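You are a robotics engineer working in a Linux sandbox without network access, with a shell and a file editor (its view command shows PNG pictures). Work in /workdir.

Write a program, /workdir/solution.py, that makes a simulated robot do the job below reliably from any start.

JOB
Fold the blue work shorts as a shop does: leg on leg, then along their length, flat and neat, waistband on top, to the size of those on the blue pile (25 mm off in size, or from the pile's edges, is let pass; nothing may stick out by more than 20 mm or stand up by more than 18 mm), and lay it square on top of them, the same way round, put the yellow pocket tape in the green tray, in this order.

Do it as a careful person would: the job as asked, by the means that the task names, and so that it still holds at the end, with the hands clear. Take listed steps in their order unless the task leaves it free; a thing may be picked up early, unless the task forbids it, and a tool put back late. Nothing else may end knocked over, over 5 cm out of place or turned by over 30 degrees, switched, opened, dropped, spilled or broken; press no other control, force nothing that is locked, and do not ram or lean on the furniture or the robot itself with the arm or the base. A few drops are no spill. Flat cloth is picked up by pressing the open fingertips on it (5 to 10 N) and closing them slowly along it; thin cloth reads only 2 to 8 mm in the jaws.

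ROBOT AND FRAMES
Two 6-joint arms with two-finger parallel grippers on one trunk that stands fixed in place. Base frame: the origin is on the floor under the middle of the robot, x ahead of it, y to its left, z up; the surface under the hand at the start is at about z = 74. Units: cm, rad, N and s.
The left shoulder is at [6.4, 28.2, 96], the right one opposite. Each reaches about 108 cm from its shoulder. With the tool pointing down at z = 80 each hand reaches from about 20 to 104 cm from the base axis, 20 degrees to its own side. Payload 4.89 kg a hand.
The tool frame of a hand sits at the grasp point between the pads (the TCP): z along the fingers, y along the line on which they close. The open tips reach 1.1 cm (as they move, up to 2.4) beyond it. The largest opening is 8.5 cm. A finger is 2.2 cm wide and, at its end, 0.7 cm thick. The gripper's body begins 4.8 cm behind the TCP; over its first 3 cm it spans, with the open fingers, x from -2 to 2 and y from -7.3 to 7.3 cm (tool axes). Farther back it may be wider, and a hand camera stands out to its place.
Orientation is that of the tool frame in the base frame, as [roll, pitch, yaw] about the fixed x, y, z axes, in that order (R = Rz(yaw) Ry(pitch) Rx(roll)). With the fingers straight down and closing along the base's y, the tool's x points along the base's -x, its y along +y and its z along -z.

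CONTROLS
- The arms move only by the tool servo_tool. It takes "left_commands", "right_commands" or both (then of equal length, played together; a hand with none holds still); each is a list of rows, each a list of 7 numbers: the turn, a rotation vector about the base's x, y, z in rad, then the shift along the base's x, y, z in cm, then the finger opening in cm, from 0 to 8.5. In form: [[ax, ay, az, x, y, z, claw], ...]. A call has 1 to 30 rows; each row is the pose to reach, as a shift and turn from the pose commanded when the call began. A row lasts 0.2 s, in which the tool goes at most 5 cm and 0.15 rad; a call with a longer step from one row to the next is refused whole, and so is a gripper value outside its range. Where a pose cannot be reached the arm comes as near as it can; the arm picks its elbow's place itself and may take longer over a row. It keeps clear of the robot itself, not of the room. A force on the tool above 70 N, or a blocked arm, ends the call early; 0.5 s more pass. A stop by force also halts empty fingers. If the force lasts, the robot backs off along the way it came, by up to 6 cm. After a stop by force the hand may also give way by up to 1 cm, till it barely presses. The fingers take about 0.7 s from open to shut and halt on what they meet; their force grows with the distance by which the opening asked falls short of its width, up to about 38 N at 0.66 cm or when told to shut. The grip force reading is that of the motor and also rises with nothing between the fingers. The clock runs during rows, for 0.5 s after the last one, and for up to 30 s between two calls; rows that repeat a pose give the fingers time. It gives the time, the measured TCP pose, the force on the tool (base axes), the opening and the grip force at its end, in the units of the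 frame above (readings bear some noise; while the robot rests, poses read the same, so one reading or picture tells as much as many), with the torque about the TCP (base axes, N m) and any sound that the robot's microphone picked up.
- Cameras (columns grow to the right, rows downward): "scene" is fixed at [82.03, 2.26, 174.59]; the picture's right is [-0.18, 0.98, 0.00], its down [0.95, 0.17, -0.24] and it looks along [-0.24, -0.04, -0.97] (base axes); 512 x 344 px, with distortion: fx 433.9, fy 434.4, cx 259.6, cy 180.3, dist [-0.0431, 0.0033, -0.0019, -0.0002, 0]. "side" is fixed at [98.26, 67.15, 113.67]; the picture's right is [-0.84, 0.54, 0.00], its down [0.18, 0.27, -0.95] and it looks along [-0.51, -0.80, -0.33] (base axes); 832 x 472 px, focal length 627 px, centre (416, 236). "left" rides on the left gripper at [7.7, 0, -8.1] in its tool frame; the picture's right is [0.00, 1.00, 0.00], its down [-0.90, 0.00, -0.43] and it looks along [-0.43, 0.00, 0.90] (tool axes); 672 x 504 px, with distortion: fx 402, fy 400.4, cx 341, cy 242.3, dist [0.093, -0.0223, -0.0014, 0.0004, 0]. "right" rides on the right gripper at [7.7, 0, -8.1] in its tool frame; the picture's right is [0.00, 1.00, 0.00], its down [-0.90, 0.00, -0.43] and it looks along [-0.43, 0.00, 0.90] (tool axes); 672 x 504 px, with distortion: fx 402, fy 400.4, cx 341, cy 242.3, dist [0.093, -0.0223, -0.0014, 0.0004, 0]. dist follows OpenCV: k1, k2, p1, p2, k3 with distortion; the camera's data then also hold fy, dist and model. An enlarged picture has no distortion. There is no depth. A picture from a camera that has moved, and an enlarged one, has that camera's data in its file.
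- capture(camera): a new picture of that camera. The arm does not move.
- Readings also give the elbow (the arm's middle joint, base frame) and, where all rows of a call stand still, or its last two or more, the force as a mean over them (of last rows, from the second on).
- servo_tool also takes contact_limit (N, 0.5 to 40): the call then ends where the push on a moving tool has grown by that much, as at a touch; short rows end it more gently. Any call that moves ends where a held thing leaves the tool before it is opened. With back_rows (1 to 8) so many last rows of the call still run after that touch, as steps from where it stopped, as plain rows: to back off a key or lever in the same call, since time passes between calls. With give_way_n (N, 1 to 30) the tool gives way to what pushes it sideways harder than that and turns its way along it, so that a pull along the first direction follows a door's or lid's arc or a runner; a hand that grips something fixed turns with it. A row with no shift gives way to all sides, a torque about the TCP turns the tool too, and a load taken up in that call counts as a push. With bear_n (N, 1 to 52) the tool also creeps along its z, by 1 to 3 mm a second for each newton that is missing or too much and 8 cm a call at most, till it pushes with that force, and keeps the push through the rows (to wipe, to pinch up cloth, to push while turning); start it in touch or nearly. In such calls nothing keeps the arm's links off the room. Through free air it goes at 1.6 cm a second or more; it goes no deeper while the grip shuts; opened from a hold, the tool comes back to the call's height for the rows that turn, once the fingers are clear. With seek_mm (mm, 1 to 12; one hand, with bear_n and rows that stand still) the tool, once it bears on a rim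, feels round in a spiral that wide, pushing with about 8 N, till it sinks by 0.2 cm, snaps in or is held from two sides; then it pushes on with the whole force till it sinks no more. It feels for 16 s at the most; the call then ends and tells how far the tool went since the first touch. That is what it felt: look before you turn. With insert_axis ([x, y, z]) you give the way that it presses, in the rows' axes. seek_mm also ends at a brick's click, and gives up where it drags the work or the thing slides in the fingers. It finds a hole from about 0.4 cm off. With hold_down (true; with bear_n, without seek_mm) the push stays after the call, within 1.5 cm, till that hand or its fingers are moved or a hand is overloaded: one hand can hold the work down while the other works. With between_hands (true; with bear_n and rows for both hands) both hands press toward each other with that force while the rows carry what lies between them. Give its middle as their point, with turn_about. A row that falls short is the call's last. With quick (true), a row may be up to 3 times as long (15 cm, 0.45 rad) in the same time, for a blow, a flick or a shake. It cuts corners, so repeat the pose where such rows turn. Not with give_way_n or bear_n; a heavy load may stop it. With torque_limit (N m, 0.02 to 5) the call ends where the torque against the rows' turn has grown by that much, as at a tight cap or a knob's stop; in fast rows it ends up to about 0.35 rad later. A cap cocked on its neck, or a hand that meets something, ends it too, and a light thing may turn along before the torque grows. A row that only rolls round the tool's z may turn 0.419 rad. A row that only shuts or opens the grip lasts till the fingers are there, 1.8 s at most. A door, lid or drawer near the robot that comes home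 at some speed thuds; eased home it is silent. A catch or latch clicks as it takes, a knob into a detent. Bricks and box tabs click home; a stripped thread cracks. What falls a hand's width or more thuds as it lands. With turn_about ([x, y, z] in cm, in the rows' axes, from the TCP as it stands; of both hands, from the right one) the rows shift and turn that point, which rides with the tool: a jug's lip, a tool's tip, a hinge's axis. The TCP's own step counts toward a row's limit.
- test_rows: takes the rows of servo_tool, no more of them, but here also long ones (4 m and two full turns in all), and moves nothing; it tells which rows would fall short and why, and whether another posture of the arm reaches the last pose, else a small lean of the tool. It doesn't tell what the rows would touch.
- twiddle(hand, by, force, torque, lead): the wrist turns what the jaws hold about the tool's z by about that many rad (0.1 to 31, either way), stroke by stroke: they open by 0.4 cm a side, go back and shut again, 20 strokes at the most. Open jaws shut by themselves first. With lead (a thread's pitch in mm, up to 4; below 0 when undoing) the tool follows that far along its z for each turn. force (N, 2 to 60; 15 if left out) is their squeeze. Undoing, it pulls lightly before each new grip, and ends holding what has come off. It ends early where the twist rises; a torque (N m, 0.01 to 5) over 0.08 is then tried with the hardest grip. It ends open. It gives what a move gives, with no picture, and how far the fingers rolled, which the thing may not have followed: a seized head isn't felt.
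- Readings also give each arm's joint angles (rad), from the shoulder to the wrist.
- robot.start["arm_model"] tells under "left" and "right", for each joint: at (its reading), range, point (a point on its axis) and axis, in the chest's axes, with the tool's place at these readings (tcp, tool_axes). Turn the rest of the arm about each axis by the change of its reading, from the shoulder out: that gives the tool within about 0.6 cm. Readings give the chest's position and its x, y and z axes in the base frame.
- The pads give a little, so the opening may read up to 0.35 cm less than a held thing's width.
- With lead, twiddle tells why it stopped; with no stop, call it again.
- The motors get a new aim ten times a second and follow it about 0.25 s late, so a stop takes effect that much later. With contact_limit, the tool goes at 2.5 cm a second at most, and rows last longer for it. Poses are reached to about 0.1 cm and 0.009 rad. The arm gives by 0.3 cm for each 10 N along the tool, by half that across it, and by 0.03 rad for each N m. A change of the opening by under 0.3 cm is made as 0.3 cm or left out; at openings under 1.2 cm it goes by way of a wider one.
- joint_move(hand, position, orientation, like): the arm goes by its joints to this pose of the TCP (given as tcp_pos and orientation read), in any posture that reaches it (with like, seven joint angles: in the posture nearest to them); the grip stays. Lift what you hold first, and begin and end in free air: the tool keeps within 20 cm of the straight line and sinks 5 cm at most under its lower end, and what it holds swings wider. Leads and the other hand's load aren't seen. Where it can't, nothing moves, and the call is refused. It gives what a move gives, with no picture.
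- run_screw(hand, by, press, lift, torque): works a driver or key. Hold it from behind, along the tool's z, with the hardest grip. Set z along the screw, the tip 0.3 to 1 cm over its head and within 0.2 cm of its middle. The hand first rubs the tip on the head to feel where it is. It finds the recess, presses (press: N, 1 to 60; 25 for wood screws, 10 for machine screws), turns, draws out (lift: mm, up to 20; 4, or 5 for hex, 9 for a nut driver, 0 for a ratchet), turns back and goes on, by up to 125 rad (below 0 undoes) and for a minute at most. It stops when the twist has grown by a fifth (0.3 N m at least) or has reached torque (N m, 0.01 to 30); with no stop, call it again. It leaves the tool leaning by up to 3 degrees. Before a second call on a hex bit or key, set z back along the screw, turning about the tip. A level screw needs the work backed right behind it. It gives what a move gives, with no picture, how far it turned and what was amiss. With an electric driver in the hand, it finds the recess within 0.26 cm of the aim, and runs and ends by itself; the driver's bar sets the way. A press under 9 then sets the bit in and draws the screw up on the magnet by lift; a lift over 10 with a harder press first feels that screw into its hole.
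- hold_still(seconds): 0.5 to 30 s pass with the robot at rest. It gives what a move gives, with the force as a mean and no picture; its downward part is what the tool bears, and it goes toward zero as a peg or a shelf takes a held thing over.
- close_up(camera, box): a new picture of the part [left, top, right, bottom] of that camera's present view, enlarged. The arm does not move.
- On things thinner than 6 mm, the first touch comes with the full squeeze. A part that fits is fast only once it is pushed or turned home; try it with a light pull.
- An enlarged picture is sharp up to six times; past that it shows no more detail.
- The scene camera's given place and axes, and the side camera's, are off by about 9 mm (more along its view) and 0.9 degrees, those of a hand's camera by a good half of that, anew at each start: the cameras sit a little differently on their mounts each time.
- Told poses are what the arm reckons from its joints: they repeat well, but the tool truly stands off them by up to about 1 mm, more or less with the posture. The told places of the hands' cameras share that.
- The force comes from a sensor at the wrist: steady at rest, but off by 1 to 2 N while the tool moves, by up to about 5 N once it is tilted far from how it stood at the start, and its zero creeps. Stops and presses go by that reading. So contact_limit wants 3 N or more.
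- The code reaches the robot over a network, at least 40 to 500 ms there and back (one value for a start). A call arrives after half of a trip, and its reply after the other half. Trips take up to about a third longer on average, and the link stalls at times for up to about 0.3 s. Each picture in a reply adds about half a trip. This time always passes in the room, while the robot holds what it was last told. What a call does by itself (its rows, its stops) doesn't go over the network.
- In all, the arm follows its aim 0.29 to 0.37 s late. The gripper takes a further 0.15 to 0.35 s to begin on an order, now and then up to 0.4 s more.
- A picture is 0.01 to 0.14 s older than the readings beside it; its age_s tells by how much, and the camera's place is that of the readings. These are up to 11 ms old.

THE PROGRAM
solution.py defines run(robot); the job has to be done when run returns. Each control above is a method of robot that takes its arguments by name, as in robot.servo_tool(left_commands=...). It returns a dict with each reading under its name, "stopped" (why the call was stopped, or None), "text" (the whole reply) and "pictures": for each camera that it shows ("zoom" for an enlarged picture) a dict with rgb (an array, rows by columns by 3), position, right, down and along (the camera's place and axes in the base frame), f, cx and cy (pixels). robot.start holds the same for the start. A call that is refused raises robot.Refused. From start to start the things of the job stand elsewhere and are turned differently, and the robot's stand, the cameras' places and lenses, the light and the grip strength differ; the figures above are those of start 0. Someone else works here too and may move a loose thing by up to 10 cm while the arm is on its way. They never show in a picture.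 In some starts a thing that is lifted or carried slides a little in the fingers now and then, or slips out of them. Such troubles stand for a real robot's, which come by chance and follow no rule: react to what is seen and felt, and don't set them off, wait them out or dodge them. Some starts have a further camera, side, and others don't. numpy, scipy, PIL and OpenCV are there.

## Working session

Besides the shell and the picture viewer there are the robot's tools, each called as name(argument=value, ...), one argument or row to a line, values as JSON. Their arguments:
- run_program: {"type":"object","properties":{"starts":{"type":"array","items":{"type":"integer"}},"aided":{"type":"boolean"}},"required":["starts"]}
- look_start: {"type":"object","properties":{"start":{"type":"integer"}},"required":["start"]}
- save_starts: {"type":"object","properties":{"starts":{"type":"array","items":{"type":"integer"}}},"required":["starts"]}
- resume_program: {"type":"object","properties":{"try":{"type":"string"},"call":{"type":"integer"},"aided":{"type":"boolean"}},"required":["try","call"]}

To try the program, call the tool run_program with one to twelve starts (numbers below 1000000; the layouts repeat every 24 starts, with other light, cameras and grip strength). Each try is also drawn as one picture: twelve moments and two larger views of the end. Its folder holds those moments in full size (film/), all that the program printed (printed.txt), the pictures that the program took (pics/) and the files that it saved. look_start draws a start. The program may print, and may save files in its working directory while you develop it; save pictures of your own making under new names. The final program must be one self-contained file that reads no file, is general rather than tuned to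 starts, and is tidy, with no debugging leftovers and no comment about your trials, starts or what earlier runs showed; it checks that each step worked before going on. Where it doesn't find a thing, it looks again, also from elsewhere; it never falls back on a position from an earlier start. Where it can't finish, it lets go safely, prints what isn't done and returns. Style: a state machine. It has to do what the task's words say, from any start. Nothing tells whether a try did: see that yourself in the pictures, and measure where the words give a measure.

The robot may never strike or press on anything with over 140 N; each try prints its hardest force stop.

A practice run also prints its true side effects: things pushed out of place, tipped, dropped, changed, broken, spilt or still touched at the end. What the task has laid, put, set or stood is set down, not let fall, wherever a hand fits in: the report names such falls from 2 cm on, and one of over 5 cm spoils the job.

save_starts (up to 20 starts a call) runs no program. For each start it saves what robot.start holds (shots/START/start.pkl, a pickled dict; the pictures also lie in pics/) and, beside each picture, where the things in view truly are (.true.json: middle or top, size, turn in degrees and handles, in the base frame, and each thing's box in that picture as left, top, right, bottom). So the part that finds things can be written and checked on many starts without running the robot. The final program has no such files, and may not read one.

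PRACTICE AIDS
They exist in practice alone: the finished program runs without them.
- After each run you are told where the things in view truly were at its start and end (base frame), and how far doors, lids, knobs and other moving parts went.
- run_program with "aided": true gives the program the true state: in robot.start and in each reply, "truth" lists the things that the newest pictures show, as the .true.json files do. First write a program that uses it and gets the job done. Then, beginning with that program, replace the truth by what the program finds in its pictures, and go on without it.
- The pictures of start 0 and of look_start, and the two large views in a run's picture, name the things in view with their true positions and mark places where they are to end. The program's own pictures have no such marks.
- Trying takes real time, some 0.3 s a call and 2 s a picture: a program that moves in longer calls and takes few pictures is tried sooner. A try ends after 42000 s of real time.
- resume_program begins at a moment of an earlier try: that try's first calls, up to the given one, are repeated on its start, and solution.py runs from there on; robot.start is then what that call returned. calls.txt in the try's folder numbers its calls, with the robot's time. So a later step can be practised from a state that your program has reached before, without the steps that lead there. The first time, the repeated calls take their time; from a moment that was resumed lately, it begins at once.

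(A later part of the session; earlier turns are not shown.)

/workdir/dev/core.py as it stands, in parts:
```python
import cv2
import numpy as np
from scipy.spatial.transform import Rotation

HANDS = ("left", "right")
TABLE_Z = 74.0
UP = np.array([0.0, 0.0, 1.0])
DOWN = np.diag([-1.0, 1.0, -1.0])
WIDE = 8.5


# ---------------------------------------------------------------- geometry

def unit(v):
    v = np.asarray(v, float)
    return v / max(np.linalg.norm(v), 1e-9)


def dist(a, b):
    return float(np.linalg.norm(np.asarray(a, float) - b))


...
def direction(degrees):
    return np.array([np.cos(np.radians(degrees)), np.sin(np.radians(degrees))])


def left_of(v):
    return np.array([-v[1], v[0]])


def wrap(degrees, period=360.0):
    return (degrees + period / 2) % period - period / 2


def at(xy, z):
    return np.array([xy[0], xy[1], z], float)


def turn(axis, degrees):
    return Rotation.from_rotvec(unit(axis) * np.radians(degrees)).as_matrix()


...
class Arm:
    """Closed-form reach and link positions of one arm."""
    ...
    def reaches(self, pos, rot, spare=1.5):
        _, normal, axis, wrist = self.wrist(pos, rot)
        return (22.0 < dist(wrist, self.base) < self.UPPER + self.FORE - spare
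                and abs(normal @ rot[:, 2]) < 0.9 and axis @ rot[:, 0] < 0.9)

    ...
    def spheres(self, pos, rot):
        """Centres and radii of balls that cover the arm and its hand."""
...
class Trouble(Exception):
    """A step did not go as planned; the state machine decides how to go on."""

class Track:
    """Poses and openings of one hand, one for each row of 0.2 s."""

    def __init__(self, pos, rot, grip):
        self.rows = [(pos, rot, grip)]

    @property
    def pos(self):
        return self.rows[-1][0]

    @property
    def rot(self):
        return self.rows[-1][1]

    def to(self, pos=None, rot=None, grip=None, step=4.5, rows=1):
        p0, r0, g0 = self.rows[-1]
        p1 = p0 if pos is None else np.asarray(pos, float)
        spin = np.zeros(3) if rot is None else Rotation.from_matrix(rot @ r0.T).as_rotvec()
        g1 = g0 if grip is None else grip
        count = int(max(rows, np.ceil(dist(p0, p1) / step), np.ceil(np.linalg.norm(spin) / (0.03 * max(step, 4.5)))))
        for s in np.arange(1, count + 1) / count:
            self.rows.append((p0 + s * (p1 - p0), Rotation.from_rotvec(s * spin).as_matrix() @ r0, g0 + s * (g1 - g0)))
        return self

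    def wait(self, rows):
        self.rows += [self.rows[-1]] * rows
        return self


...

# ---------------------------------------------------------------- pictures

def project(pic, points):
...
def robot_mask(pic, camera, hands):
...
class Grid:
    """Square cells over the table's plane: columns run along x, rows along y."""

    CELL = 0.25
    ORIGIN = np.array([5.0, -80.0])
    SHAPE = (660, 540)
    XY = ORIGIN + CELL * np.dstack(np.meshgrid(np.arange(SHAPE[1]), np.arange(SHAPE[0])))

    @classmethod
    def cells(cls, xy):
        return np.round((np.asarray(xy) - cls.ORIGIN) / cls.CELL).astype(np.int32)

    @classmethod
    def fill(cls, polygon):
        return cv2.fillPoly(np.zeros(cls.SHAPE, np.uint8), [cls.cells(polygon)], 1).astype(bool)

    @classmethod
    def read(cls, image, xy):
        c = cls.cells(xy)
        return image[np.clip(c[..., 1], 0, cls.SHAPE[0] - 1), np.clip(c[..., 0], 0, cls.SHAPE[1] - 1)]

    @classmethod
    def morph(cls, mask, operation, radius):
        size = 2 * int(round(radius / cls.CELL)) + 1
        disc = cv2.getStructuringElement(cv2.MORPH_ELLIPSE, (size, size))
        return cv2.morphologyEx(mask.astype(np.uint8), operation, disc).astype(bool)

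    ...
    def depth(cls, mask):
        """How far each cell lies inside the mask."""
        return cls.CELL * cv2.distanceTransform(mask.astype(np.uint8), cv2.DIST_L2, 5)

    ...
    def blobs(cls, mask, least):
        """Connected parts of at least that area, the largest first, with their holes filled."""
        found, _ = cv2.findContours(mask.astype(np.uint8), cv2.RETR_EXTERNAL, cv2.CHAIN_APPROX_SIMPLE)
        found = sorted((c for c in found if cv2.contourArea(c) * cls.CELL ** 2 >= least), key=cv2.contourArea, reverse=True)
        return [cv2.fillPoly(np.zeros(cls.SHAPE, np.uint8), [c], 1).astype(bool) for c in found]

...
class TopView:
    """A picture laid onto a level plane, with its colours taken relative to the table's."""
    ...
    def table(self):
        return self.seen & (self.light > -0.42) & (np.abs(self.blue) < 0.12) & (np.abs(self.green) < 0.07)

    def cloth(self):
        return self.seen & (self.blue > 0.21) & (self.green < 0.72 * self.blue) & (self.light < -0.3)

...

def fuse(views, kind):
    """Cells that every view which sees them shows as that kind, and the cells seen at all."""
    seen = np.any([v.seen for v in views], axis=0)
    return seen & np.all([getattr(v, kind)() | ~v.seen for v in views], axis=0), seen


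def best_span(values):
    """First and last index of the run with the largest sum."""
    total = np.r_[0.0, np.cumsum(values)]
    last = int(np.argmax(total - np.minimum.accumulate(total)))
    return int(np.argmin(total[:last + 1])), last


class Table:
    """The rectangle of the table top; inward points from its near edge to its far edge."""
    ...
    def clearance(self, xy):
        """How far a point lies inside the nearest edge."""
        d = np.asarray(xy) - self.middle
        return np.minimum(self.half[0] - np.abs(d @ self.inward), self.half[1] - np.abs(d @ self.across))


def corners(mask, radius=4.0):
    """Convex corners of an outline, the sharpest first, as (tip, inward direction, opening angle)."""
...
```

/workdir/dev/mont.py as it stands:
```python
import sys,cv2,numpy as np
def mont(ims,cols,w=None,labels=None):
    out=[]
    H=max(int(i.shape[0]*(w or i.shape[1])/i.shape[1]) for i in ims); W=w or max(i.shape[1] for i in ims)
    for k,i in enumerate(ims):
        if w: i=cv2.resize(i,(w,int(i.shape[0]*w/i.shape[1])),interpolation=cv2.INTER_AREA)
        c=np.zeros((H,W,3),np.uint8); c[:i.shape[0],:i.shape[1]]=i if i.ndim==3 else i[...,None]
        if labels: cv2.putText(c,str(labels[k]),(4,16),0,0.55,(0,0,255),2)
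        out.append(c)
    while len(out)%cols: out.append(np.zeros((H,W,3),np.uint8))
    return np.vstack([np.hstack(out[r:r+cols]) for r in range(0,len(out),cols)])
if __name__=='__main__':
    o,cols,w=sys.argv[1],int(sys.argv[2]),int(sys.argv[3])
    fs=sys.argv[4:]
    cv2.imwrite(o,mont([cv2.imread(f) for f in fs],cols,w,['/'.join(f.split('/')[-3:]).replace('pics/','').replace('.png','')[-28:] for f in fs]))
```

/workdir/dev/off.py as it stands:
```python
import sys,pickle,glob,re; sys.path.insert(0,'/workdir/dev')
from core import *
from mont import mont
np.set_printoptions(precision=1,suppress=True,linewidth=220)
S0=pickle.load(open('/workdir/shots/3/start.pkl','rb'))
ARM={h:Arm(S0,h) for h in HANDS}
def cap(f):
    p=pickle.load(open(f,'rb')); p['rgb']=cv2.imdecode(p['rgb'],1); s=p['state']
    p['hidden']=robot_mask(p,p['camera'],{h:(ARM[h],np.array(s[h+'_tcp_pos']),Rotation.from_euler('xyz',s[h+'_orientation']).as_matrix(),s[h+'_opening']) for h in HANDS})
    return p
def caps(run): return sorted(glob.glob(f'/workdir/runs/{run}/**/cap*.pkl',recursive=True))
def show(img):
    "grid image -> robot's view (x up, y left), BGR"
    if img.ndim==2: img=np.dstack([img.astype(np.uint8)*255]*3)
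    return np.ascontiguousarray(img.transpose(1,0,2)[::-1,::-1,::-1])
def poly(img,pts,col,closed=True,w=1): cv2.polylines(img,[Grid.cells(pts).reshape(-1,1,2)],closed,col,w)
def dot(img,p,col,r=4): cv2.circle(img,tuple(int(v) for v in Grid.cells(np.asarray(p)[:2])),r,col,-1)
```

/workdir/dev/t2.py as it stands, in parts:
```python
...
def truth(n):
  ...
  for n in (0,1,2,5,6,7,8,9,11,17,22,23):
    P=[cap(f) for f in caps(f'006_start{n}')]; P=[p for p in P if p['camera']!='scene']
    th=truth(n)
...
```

View /workdir/dev/m1.png

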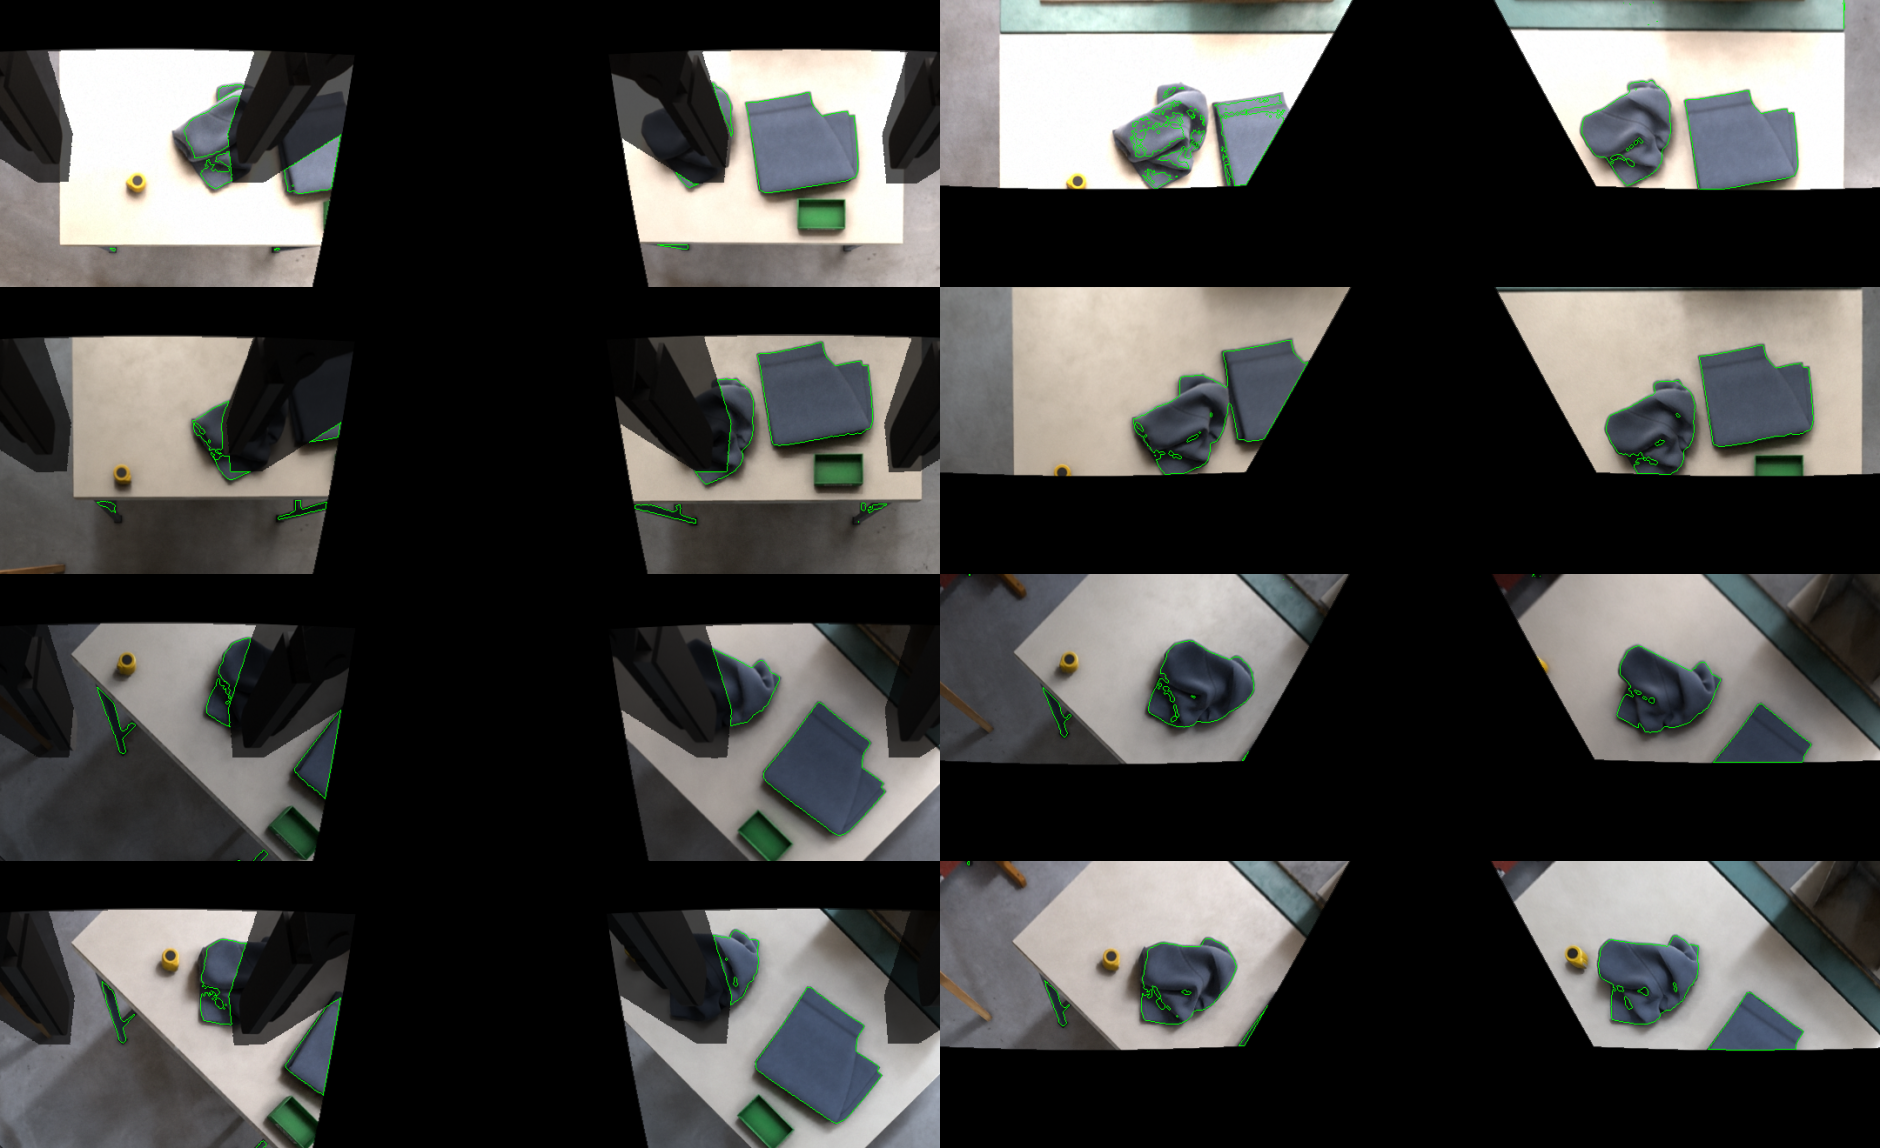

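```bash
cd /workdir/dev; python3 - <<'EOF'
s=open('core.py').read()
s=s.replace("return self.seen & (self.blue > 0.21) & (self.green < 0.72 * self.blue) & (self.light < -0.3)",
 "return (self.seen & (self.blue - 0.2 * self.light > 0.3) & (self.blue > -0.1) & (self.light < -0.3)\n                & (self.green < 0.72 * self.blue + 0.08))")
a=s.index("def fuse(");b=s.index("def best_span")
s=s[:a]+'''def cloth_in(views):
    """Cells that some view shows as cloth and none as bare table."""
    return np.any([v.cloth() for v in views], axis=0) & ~np.any([v.table() for v in views], axis=0)


'''+s[b:]
open('core.py','w').write(s)
EOF
python3 - <<'EOF'
from off import *
ims=[]
for n in (0,1,2,5,6,7,8,9,11,17,22,23):
    P=[cap(f) for f in caps(f'006_start{n}')]; P=[p for p in P if p['camera']!='scene']
    T=Table([TopView(p) for p in P])
    for p in (P[1],P[3]):
        tt=[t for t in p['truth'] if t['name'].startswith('folded')]
        if len(tt)<2: continue
        t=max(tt,key=lambda t:t['centre'][2]); lo=min(tt,key=lambda t:t['centre'][2])
        c=np.array(t['centre'][:2]); a=direction(t['yaw']+90); b=-left_of(a)
        s=np.arange(-20,20,0.1); pts=c-s[:,None,None]*a+s[None,:,None]*b
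        px,_=project(p,np.dstack([pts,np.full(pts.shape[:2],77.0)]))
        hid=cv2.remap(np.uint8(~p['hidden']),px,None,0)
        if hid[50:350,40:360].min()==0: continue
        im=np.ascontiguousarray(cv2.remap(p['rgb'],px,None,1)[...,::-1])
        cv2.rectangle(im,(200-158,200-139),(200+158,200+139),(0,0,255),1)
        d=np.array(lo['centre'][:2])-c
        cv2.putText(im,'%d low %.1f %.1f %d'%(n,d@a,d@b,lo['yaw']-t['yaw']),(5,15),0,.5,(0,0,255),1)
        ims.append(im); break
cv2.imwrite('m1.png',mont(ims[:8],4))
EOF
```

```text
Traceback (most recent call last):
  File "<stdin>", line 20, in <module>
  File "/workdir/dev/mont.py", line 4, in mont
    H=max(int(i.shape[0]*(w or i.shape[1])/i.shape[1]) for i in ims); W=w or max(i.shape[1] for i in ims)
ValueError: max() iterable argument is empty
```

View /workdir/dev/m1.png

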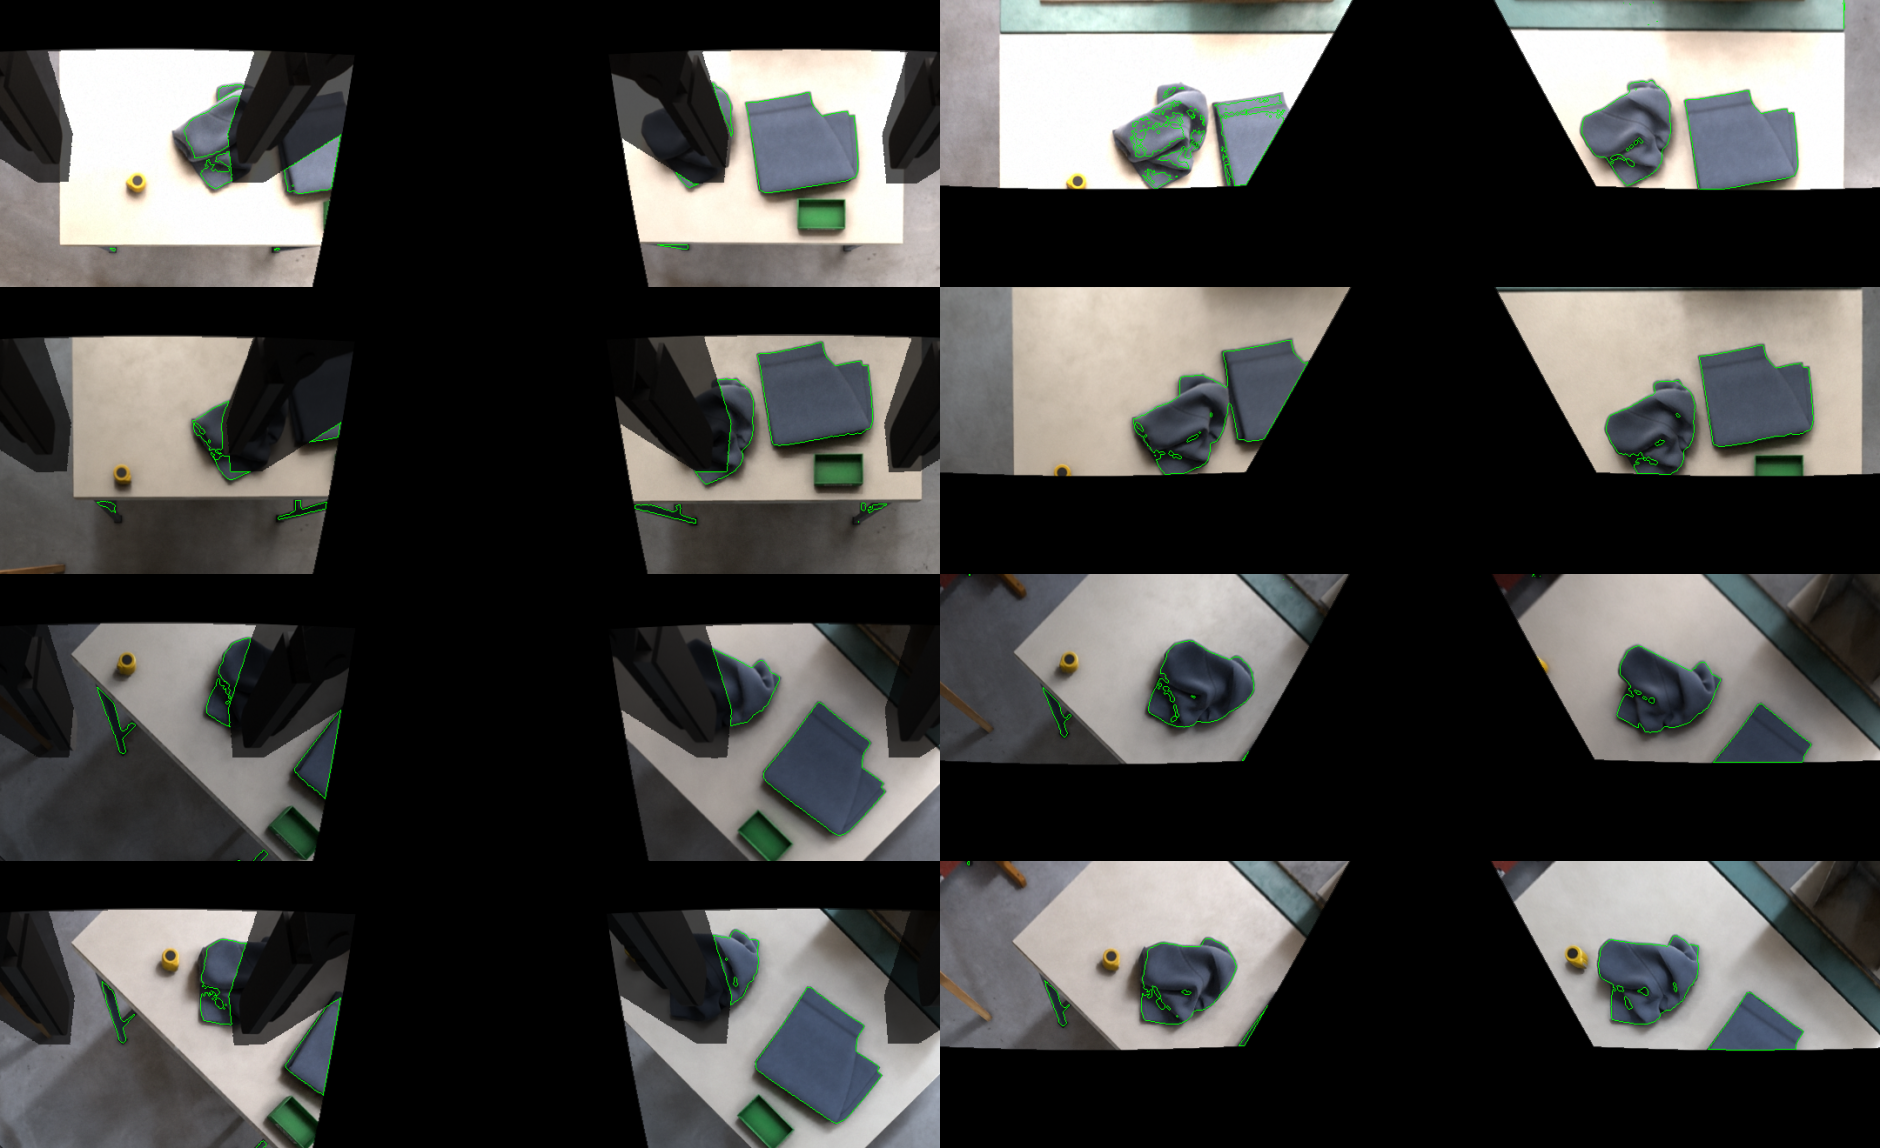

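```bash
cd /workdir/dev; python3 - <<'EOF'
from off import *
from t2 import truth
ims=[]
for n in (0,1,2,5,6,7,8,9,11,17,22,23):
    P=[cap(f) for f in caps(f'006_start{n}')]; P=[p for p in P if p['camera']!='scene']
    t=truth(n).get('pile')
    if n==0: print([ [q['name'] for q in p['truth']] for p in P])
    if not t: continue
    for p in (P[1],P[3]):
        c=np.array(t['centre'][:2]); a=direction(t['yaw']+90); b=-left_of(a)
        s=np.arange(-20,20,0.1); pts=c-s[:,None,None]*a+s[None,:,None]*b
        px,_=project(p,np.dstack([pts,np.full(pts.shape[:2],77.0)]))
        hid=cv2.remap(np.uint8(~p['hidden']),px,None,0)
        if hid[55:345,45:345].mean()<0.98: continue
        im=np.ascontiguousarray(cv2.remap(p['rgb'],px,None,1)[...,::-1])
        cv2.rectangle(im,(200-158,200-139),(200+158,200+139),(0,0,255),1)
        cv2.putText(im,'%d'%n,(5,15),0,.5,(0,0,255),1)
        ims.append(im); break
cv2.imwrite('m2.png',mont(ims[:8],4)); print(len(ims))
EOF
```

```text
[['blue work shorts', 'yellow pocket tape', 'green tray'], ['blue work shorts', 'yellow pocket tape', 'green tray'], ['blue work shorts', 'yellow pocket tape', 'green tray'], ['blue work shorts', 'yellow pocket tape', 'green tray']]
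8
```

View /workdir/dev/m2.png

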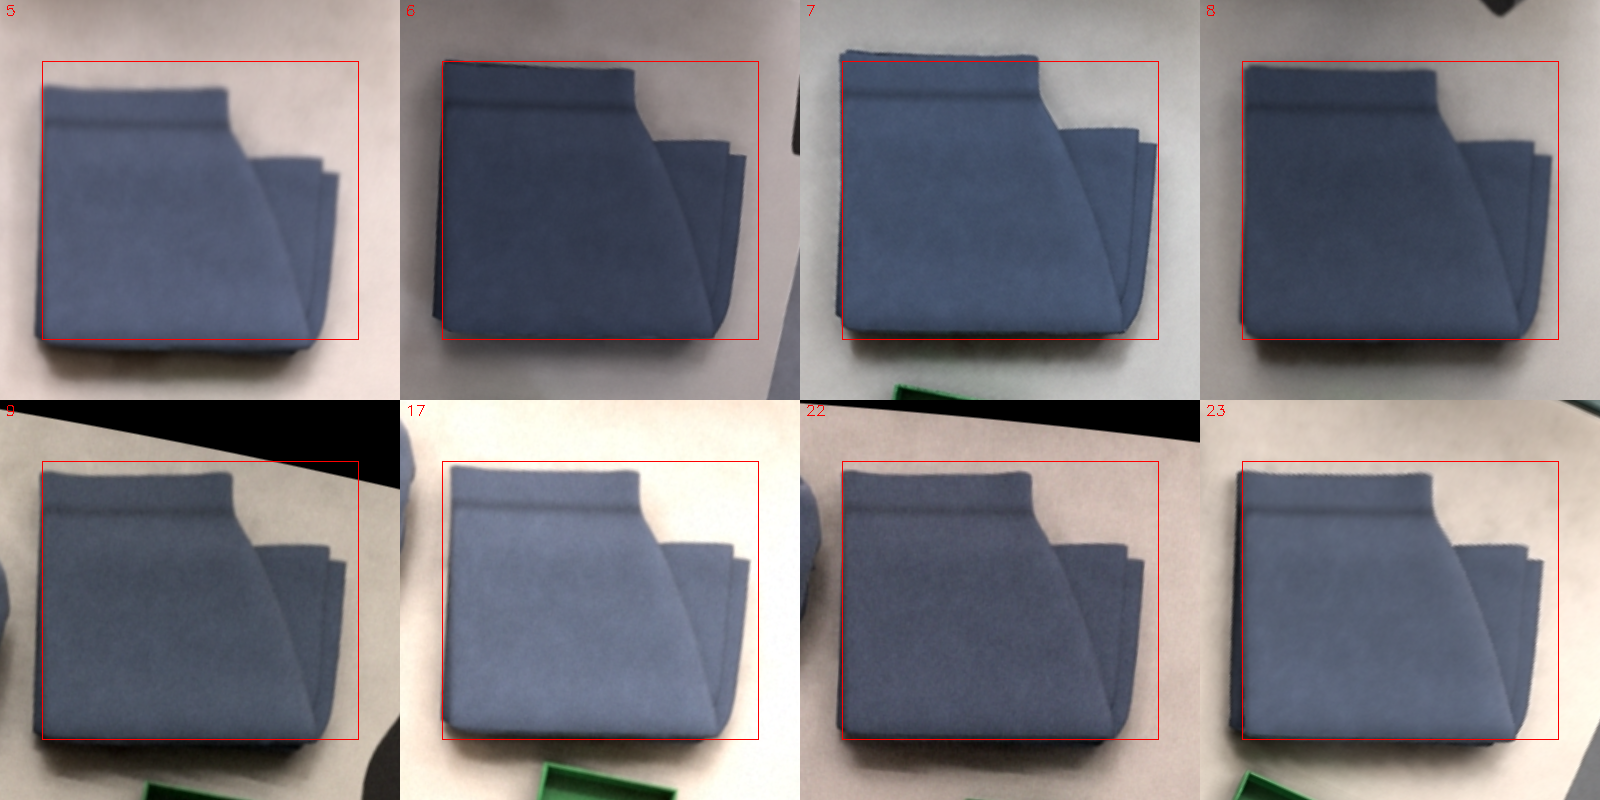

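```bash
cd /workdir/dev; python3 - <<'EOF'
s=open('core.py').read()
a=s.index("class Track:");b=s.index("# ---------------------------------------------------------------- pictures")
new='''Pose = namedtuple("Pose", "pos rot grip", defaults=(None, None, None))


class Move:
    """Rows of 0.2 s for one or both hands, put together leg by leg and then played."""

    def __init__(self, body):
        self.body = body
        self.rows = [dict(body.aim)]
        self.hands = set()

    def end(self, hand):
        return self.rows[-1][hand]

    def to(self, goals, step=4.5, rows=1, smooth=False):
        """A straight leg to the goals; what a goal leaves out stays as it is."""
        legs = {}
        for hand, goal in goals.items():
            start = self.end(hand)
            shift = np.zeros(3) if goal.pos is None else goal.pos - start.pos
            spin = np.zeros(3) if goal.rot is None else Rotation.from_matrix(goal.rot @ start.rot.T).as_rotvec()
            legs[hand] = start, shift, spin, 0.0 if goal.grip is None else goal.grip - start.grip
            rows = max(rows, np.linalg.norm(shift) / step, np.linalg.norm(spin) / (0.03 * max(step, 4.5)))
        count = int(np.ceil(rows * (1.5 if smooth else 1.0) - 1e-6))
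        for s in np.arange(1, count + 1) / count:
            s = s * s * (3 - 2 * s) if smooth else s
            self.rows.append({**self.rows[-1], **{
                hand: Pose(start.pos + s * shift, Rotation.from_rotvec(s * spin).as_matrix() @ start.rot, start.grip + s * widen)
                for hand, (start, shift, spin, widen) in legs.items()}})
        self.hands.update(goals)
        return self

    def shift(self, hands, by, grip=None, **pace):
        return self.to({h: Pose(self.end(h).pos + by, None, grip) for h in hands}, **pace)

    def wait(self, rows):
        """Creeps upward, as rows that stand still would each wait for the fingers."""
        return self.shift(self.hands, 0.05 * rows * UP, rows=rows)

    def play(self, **options):
        """Returns why the robot stopped early, or None."""
        body = self.body
        for first in range(1, len(self.rows), 30):
            part, commands, quick = self.rows[first:first + 30], {}, False
            for hand in self.hands:
                base = body.aim[hand]
                rows = [[*Rotation.from_matrix(row[hand].rot @ base.rot.T).as_rotvec(), *(row[hand].pos - base.pos),
                         np.clip(row[hand].grip, 0.0, WIDE)] for row in part]
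                steps = np.diff([[0.0] * 7] + rows, axis=0)
                quick |= bool(np.linalg.norm(steps[:, 3:6], axis=1).max() > 4.98
                              or np.linalg.norm(steps[:, :3], axis=1).max() > 0.149)
                commands[hand + "_commands"] = np.round(rows, 4).tolist()
            body.state = body.robot.servo_tool(**commands, **options, **({"quick": True} if quick else {}))
            for hand in self.hands:
                body.aim[hand] = Pose(body.pos(hand), body.rot(hand), part[-1][hand].grip)
            if body.state["stopped"]:
                return body.state["stopped"]
        return None


class Body:
    """The robot's two hands: where they are, and what they see."""

    CAMERA = np.array([7.7, 0.0, -8.1])
    SIGHT = 15.5

    def __init__(self, robot):
        self.robot = robot
        self.state = robot.start
        self.arm = {h: Arm(robot.start, h) for h in HANDS}
        self.aim = {h: Pose(self.pos(h), self.rot(h), WIDE if self.opening(h) > 1.6 else 0.0) for h in HANDS}

    def pos(self, hand):
        return np.array(self.state[hand + "_tcp_pos"], float)

    def rot(self, hand):
        return Rotation.from_euler("xyz", self.state[hand + "_orientation"]).as_matrix()

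    def opening(self, hand):
        return self.state[hand + "_opening"]

    def move(self):
        return Move(self)

    def gap(self, poses):
        """The least distance between the two arms."""
        a, b = (self.arm[h].spheres(poses[h].pos, poses[h].rot) for h in HANDS)
        return float((np.linalg.norm(a[:, None, :3] - b[:, :3], axis=2) - a[:, None, 3] - b[:, 3]).min())

    def viewpoint(self, hand, target, distance, yaw=None, least=0.0):
        """The most upright pose from which the camera sees a place on the table clear of the fingers."""
        arm = self.arm[hand]
        azimuth = arm.azimuth(target)
        side = at(left_of(direction(azimuth if yaw is None else yaw)), 0.0)
        for slant in np.radians(np.arange(least, 70.0, 4.0)):
            sight = at(np.sin(slant) * direction(azimuth), -np.cos(slant))
            y = unit(side - (side @ sight) * sight)
            z = turn(y, self.SIGHT) @ sight
            rot = np.column_stack([np.cross(y, z), y, z])
            pos = at(target, TABLE_Z) - distance * sight - rot @ self.CAMERA
            if arm.reaches(pos, rot):
                return Pose(pos, rot, WIDE)
        raise Trouble("no view of that place")

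    def capture(self, camera):
        """A picture, with the parts that the robot itself hides marked."""
        pic = dict(self.robot.capture(camera=camera)["pictures"][camera])
        pic["hidden"] = robot_mask(pic, camera, {h: (self.arm[h], self.pos(h), self.rot(h), self.opening(h)) for h in HANDS})
        return pic


'''
s=s[:a]+new+s[b:]
s=s.replace("import cv2\nimport numpy as np\n","from collections import namedtuple\n\nimport cv2\nimport numpy as np\nfrom scipy.ndimage import map_coordinates\nfrom scipy.optimize import least_squares\n")
s=s.replace('''    @classmethod
    def area(cls, mask):''','''    @classmethod
    def outside(cls, mask):
        """A function that gives how far points lie outside the mask; inside, it is below zero."""
        field = cls.depth(~mask) - cls.depth(mask)
        return lambda xy: map_coordinates(field, ((np.asarray(xy) - cls.ORIGIN) / cls.CELL).T[::-1], order=1, mode="nearest").T

    @classmethod
    def area(cls, mask):''')
s+='''

class Frame:
    """Axes of shorts that lie on the table: a runs along their length, b to the right of it."""

    def __init__(self, origin, yaw):
        self.origin, self.yaw = np.asarray(origin, float), yaw
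        self.a = direction(yaw)
        self.b = -left_of(self.a)

    def place(self, ab):
        return self.origin + np.asarray(ab, float) @ np.array([self.a, self.b])

    def local(self, xy):
        return (np.asarray(xy) - self.origin) @ np.array([self.a, self.b]).T


def along_outline(polygon, spacing=1.0):
    ends = zip(polygon, np.roll(polygon, -1, axis=0))
    return np.vstack([np.linspace(p, q, int(dist(p, q) / spacing) + 1, endpoint=False) for p, q in ends])


def find_pile(views, table):
    """The pile's frame, from the corner where its fold meets its straight side."""
    cloth = Grid.morph(cloth_in(views) & (table.clearance(Grid.XY) > -2.0), cv2.MORPH_CLOSE, 0.5)
    votes = (cloth.astype(np.float32) - (np.any([v.table() for v in views], axis=0) & ~cloth))[::4, ::4]
    middle, best = PILE_SIZE / 2, (-np.inf,)
    for yaw in range(0, 360, 6):
        shape = np.round(Frame((25, 25), yaw).place(PILE_OUTLINE - middle) * 16).astype(np.int32)
        inside = cv2.fillPoly(np.zeros((51, 51), np.uint8), [shape], 1, shift=4)
        ring = cv2.dilate(inside, np.ones((5, 5), np.uint8)) - inside
        score = cv2.filter2D(votes, -1, (inside / inside.sum() - ring / ring.sum()).astype(np.float32) / 2)
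        cell = np.unravel_index(np.argmax(score), score.shape)
        best = max(best, (score[cell], yaw, *Grid.XY[::4, ::4][cell]))
    if best[0] < 0.7:
        return None
    outside, rim = Grid.outside(cloth), along_outline(PILE_OUTLINE) - middle
    fit = least_squares(lambda p: outside(Frame(p[1:], p[0]).place(rim)), best[1:], loss="cauchy", f_scale=0.5, diff_step=1e-3).x
    return Frame(Frame(fit[1:], fit[0]).place(-middle), wrap(fit[0]))
'''
s=s.replace("WIDE = 8.5\n","""WIDE = 8.5

PILE_SIZE = np.array([27.8, 31.7])
PILE_TOP = TABLE_Z + 3.2
PILE_OUTLINE = np.array([(0.1, -0.4), (26.8, 0.0), (26.8, 19.0), (23.0, 19.0), (19.3, 21.2), (19.4, 28.8),
                         (18.0, 28.9), (17.9, 30.4), (4.0, 29.0), (0.1, 27.3)])
""")
open('core.py','w').write(s)
EOF
python3 - <<'EOF'
from off import *
from t2 import truth
import time
ims=[]
for n in (0,1,2,5,6,7,8,9,11,17,22,23):
    P=[cap(f) for f in caps(f'006_start{n}')]; P=[p for p in P if p['camera']!='scene']
    T=Table([TopView(p) for p in P]); V=[TopView(p,76.6,T.mask) for p in P]
    t0=time.time(); F=find_pile(V,T); t=truth(n).get('pile')
    c=cloth_in([TopView(p,74.6,T.mask) for p in P])&(T.clearance(Grid.XY)>-1)&~Grid.morph(Grid.fill(F.place(PILE_OUTLINE)),cv2.MORPH_DILATE,2.0)
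    h=Grid.blobs(Grid.morph(c,cv2.MORPH_OPEN,0.75),100)[0]
    print(n,'%.1fs'%(time.time()-t0),F.place(PILE_SIZE/2),round(F.yaw,1), (F.local(t['centre'][:2])-PILE_SIZE/2,round(F.yaw-t['yaw']-90,1)) if t else '', 'R far %.0f'%dist(F.place((25,11)),(6,-42)),[(np.round(q[0]).tolist(),round(q[2])) for q in corners(h,5)[:3]])
EOF
```

```text
0 0.2s [ 84.8 -33.2] 6.5  R far 90 [([86.0, 18.0], 113), ([70.0, 4.0], 124), ([100.0, 6.0], 129)]
1 0.2s [ 87.7 -42.8] -9.5  R far 93 [([90.0, -1.0], 119), ([78.0, 14.0], 122), ([60.0, 3.0], 127)]
2 0.2s [ 94.4 -22.3] 16.4  R far 101 [([107.0, 18.0], 127), ([76.0, 21.0], 128), ([93.0, 32.0], 132)]
5 0.2s [ 88.7 -31.5] 5.8 (array([1.8, 0.4]), np.float64(-0.2)) R far 95 [([102.0, 4.0], 120), ([72.0, 8.0], 121), ([90.0, 18.0], 139)]
6 0.2s [ 58.9 -33.7] 10.6 (array([-0.5, -0. ]), np.float64(-1.4)) R far 65 [([62.0, 1.0], 123), ([30.0, 6.0], 123), ([59.0, 8.0], 126)]
7 0.2s [ 59.9 -32.9] -35.8 (array([-0.7, -0.4]), np.float64(-1.8)) R far 66 [([84.0, 16.0], 115), ([72.0, 12.0], 118), ([94.0, -12.0], 121)]
8 0.2s [ 60.1 -35.3] -36.0 (array([-0.4, -0.6]), np.float64(1.0)) R far 66 [([93.0, -14.0], 111), ([97.0, 4.0], 112), ([77.0, 11.0], 120)]
9 0.2s [ 87.3 -31. ] 11.7 (array([ 0.4, -0.2]), np.float64(0.7)) R far 93 [([61.0, 3.0], 116), ([91.0, -0.0], 119), ([80.0, 14.0], 131)]
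11 0.2s [ 65.7 -43.1] 4.5 (array([-0.3, -0.4]), np.float64(-0.5)) R far 71 [([72.0, -2.0], 114), ([63.0, 15.0], 114), ([43.0, 6.0], 118)]
17 0.2s [ 77.1 -27. ] 9.5 (array([-0.1, -0.5]), np.float64(-1.5)) R far 84 [([78.0, 20.0], 116), ([94.0, 0.0], 117), ([64.0, 8.0], 120)]
22 0.2s [ 84.2 -25.4] 6.5 (array([ 0.3, -0. ]), np.float64(0.5)) R far 92 [([68.0, 10.0], 125), ([98.0, 3.0], 127), ([88.0, 19.0], 133)]
23 0.2s [ 90.4 -40.9] 22.9 (array([0.6, 0.2]), np.float64(-1.1)) R far 93 [([103.0, -9.0], 123), ([75.0, 4.0], 125), ([96.0, 8.0], 137)]
```

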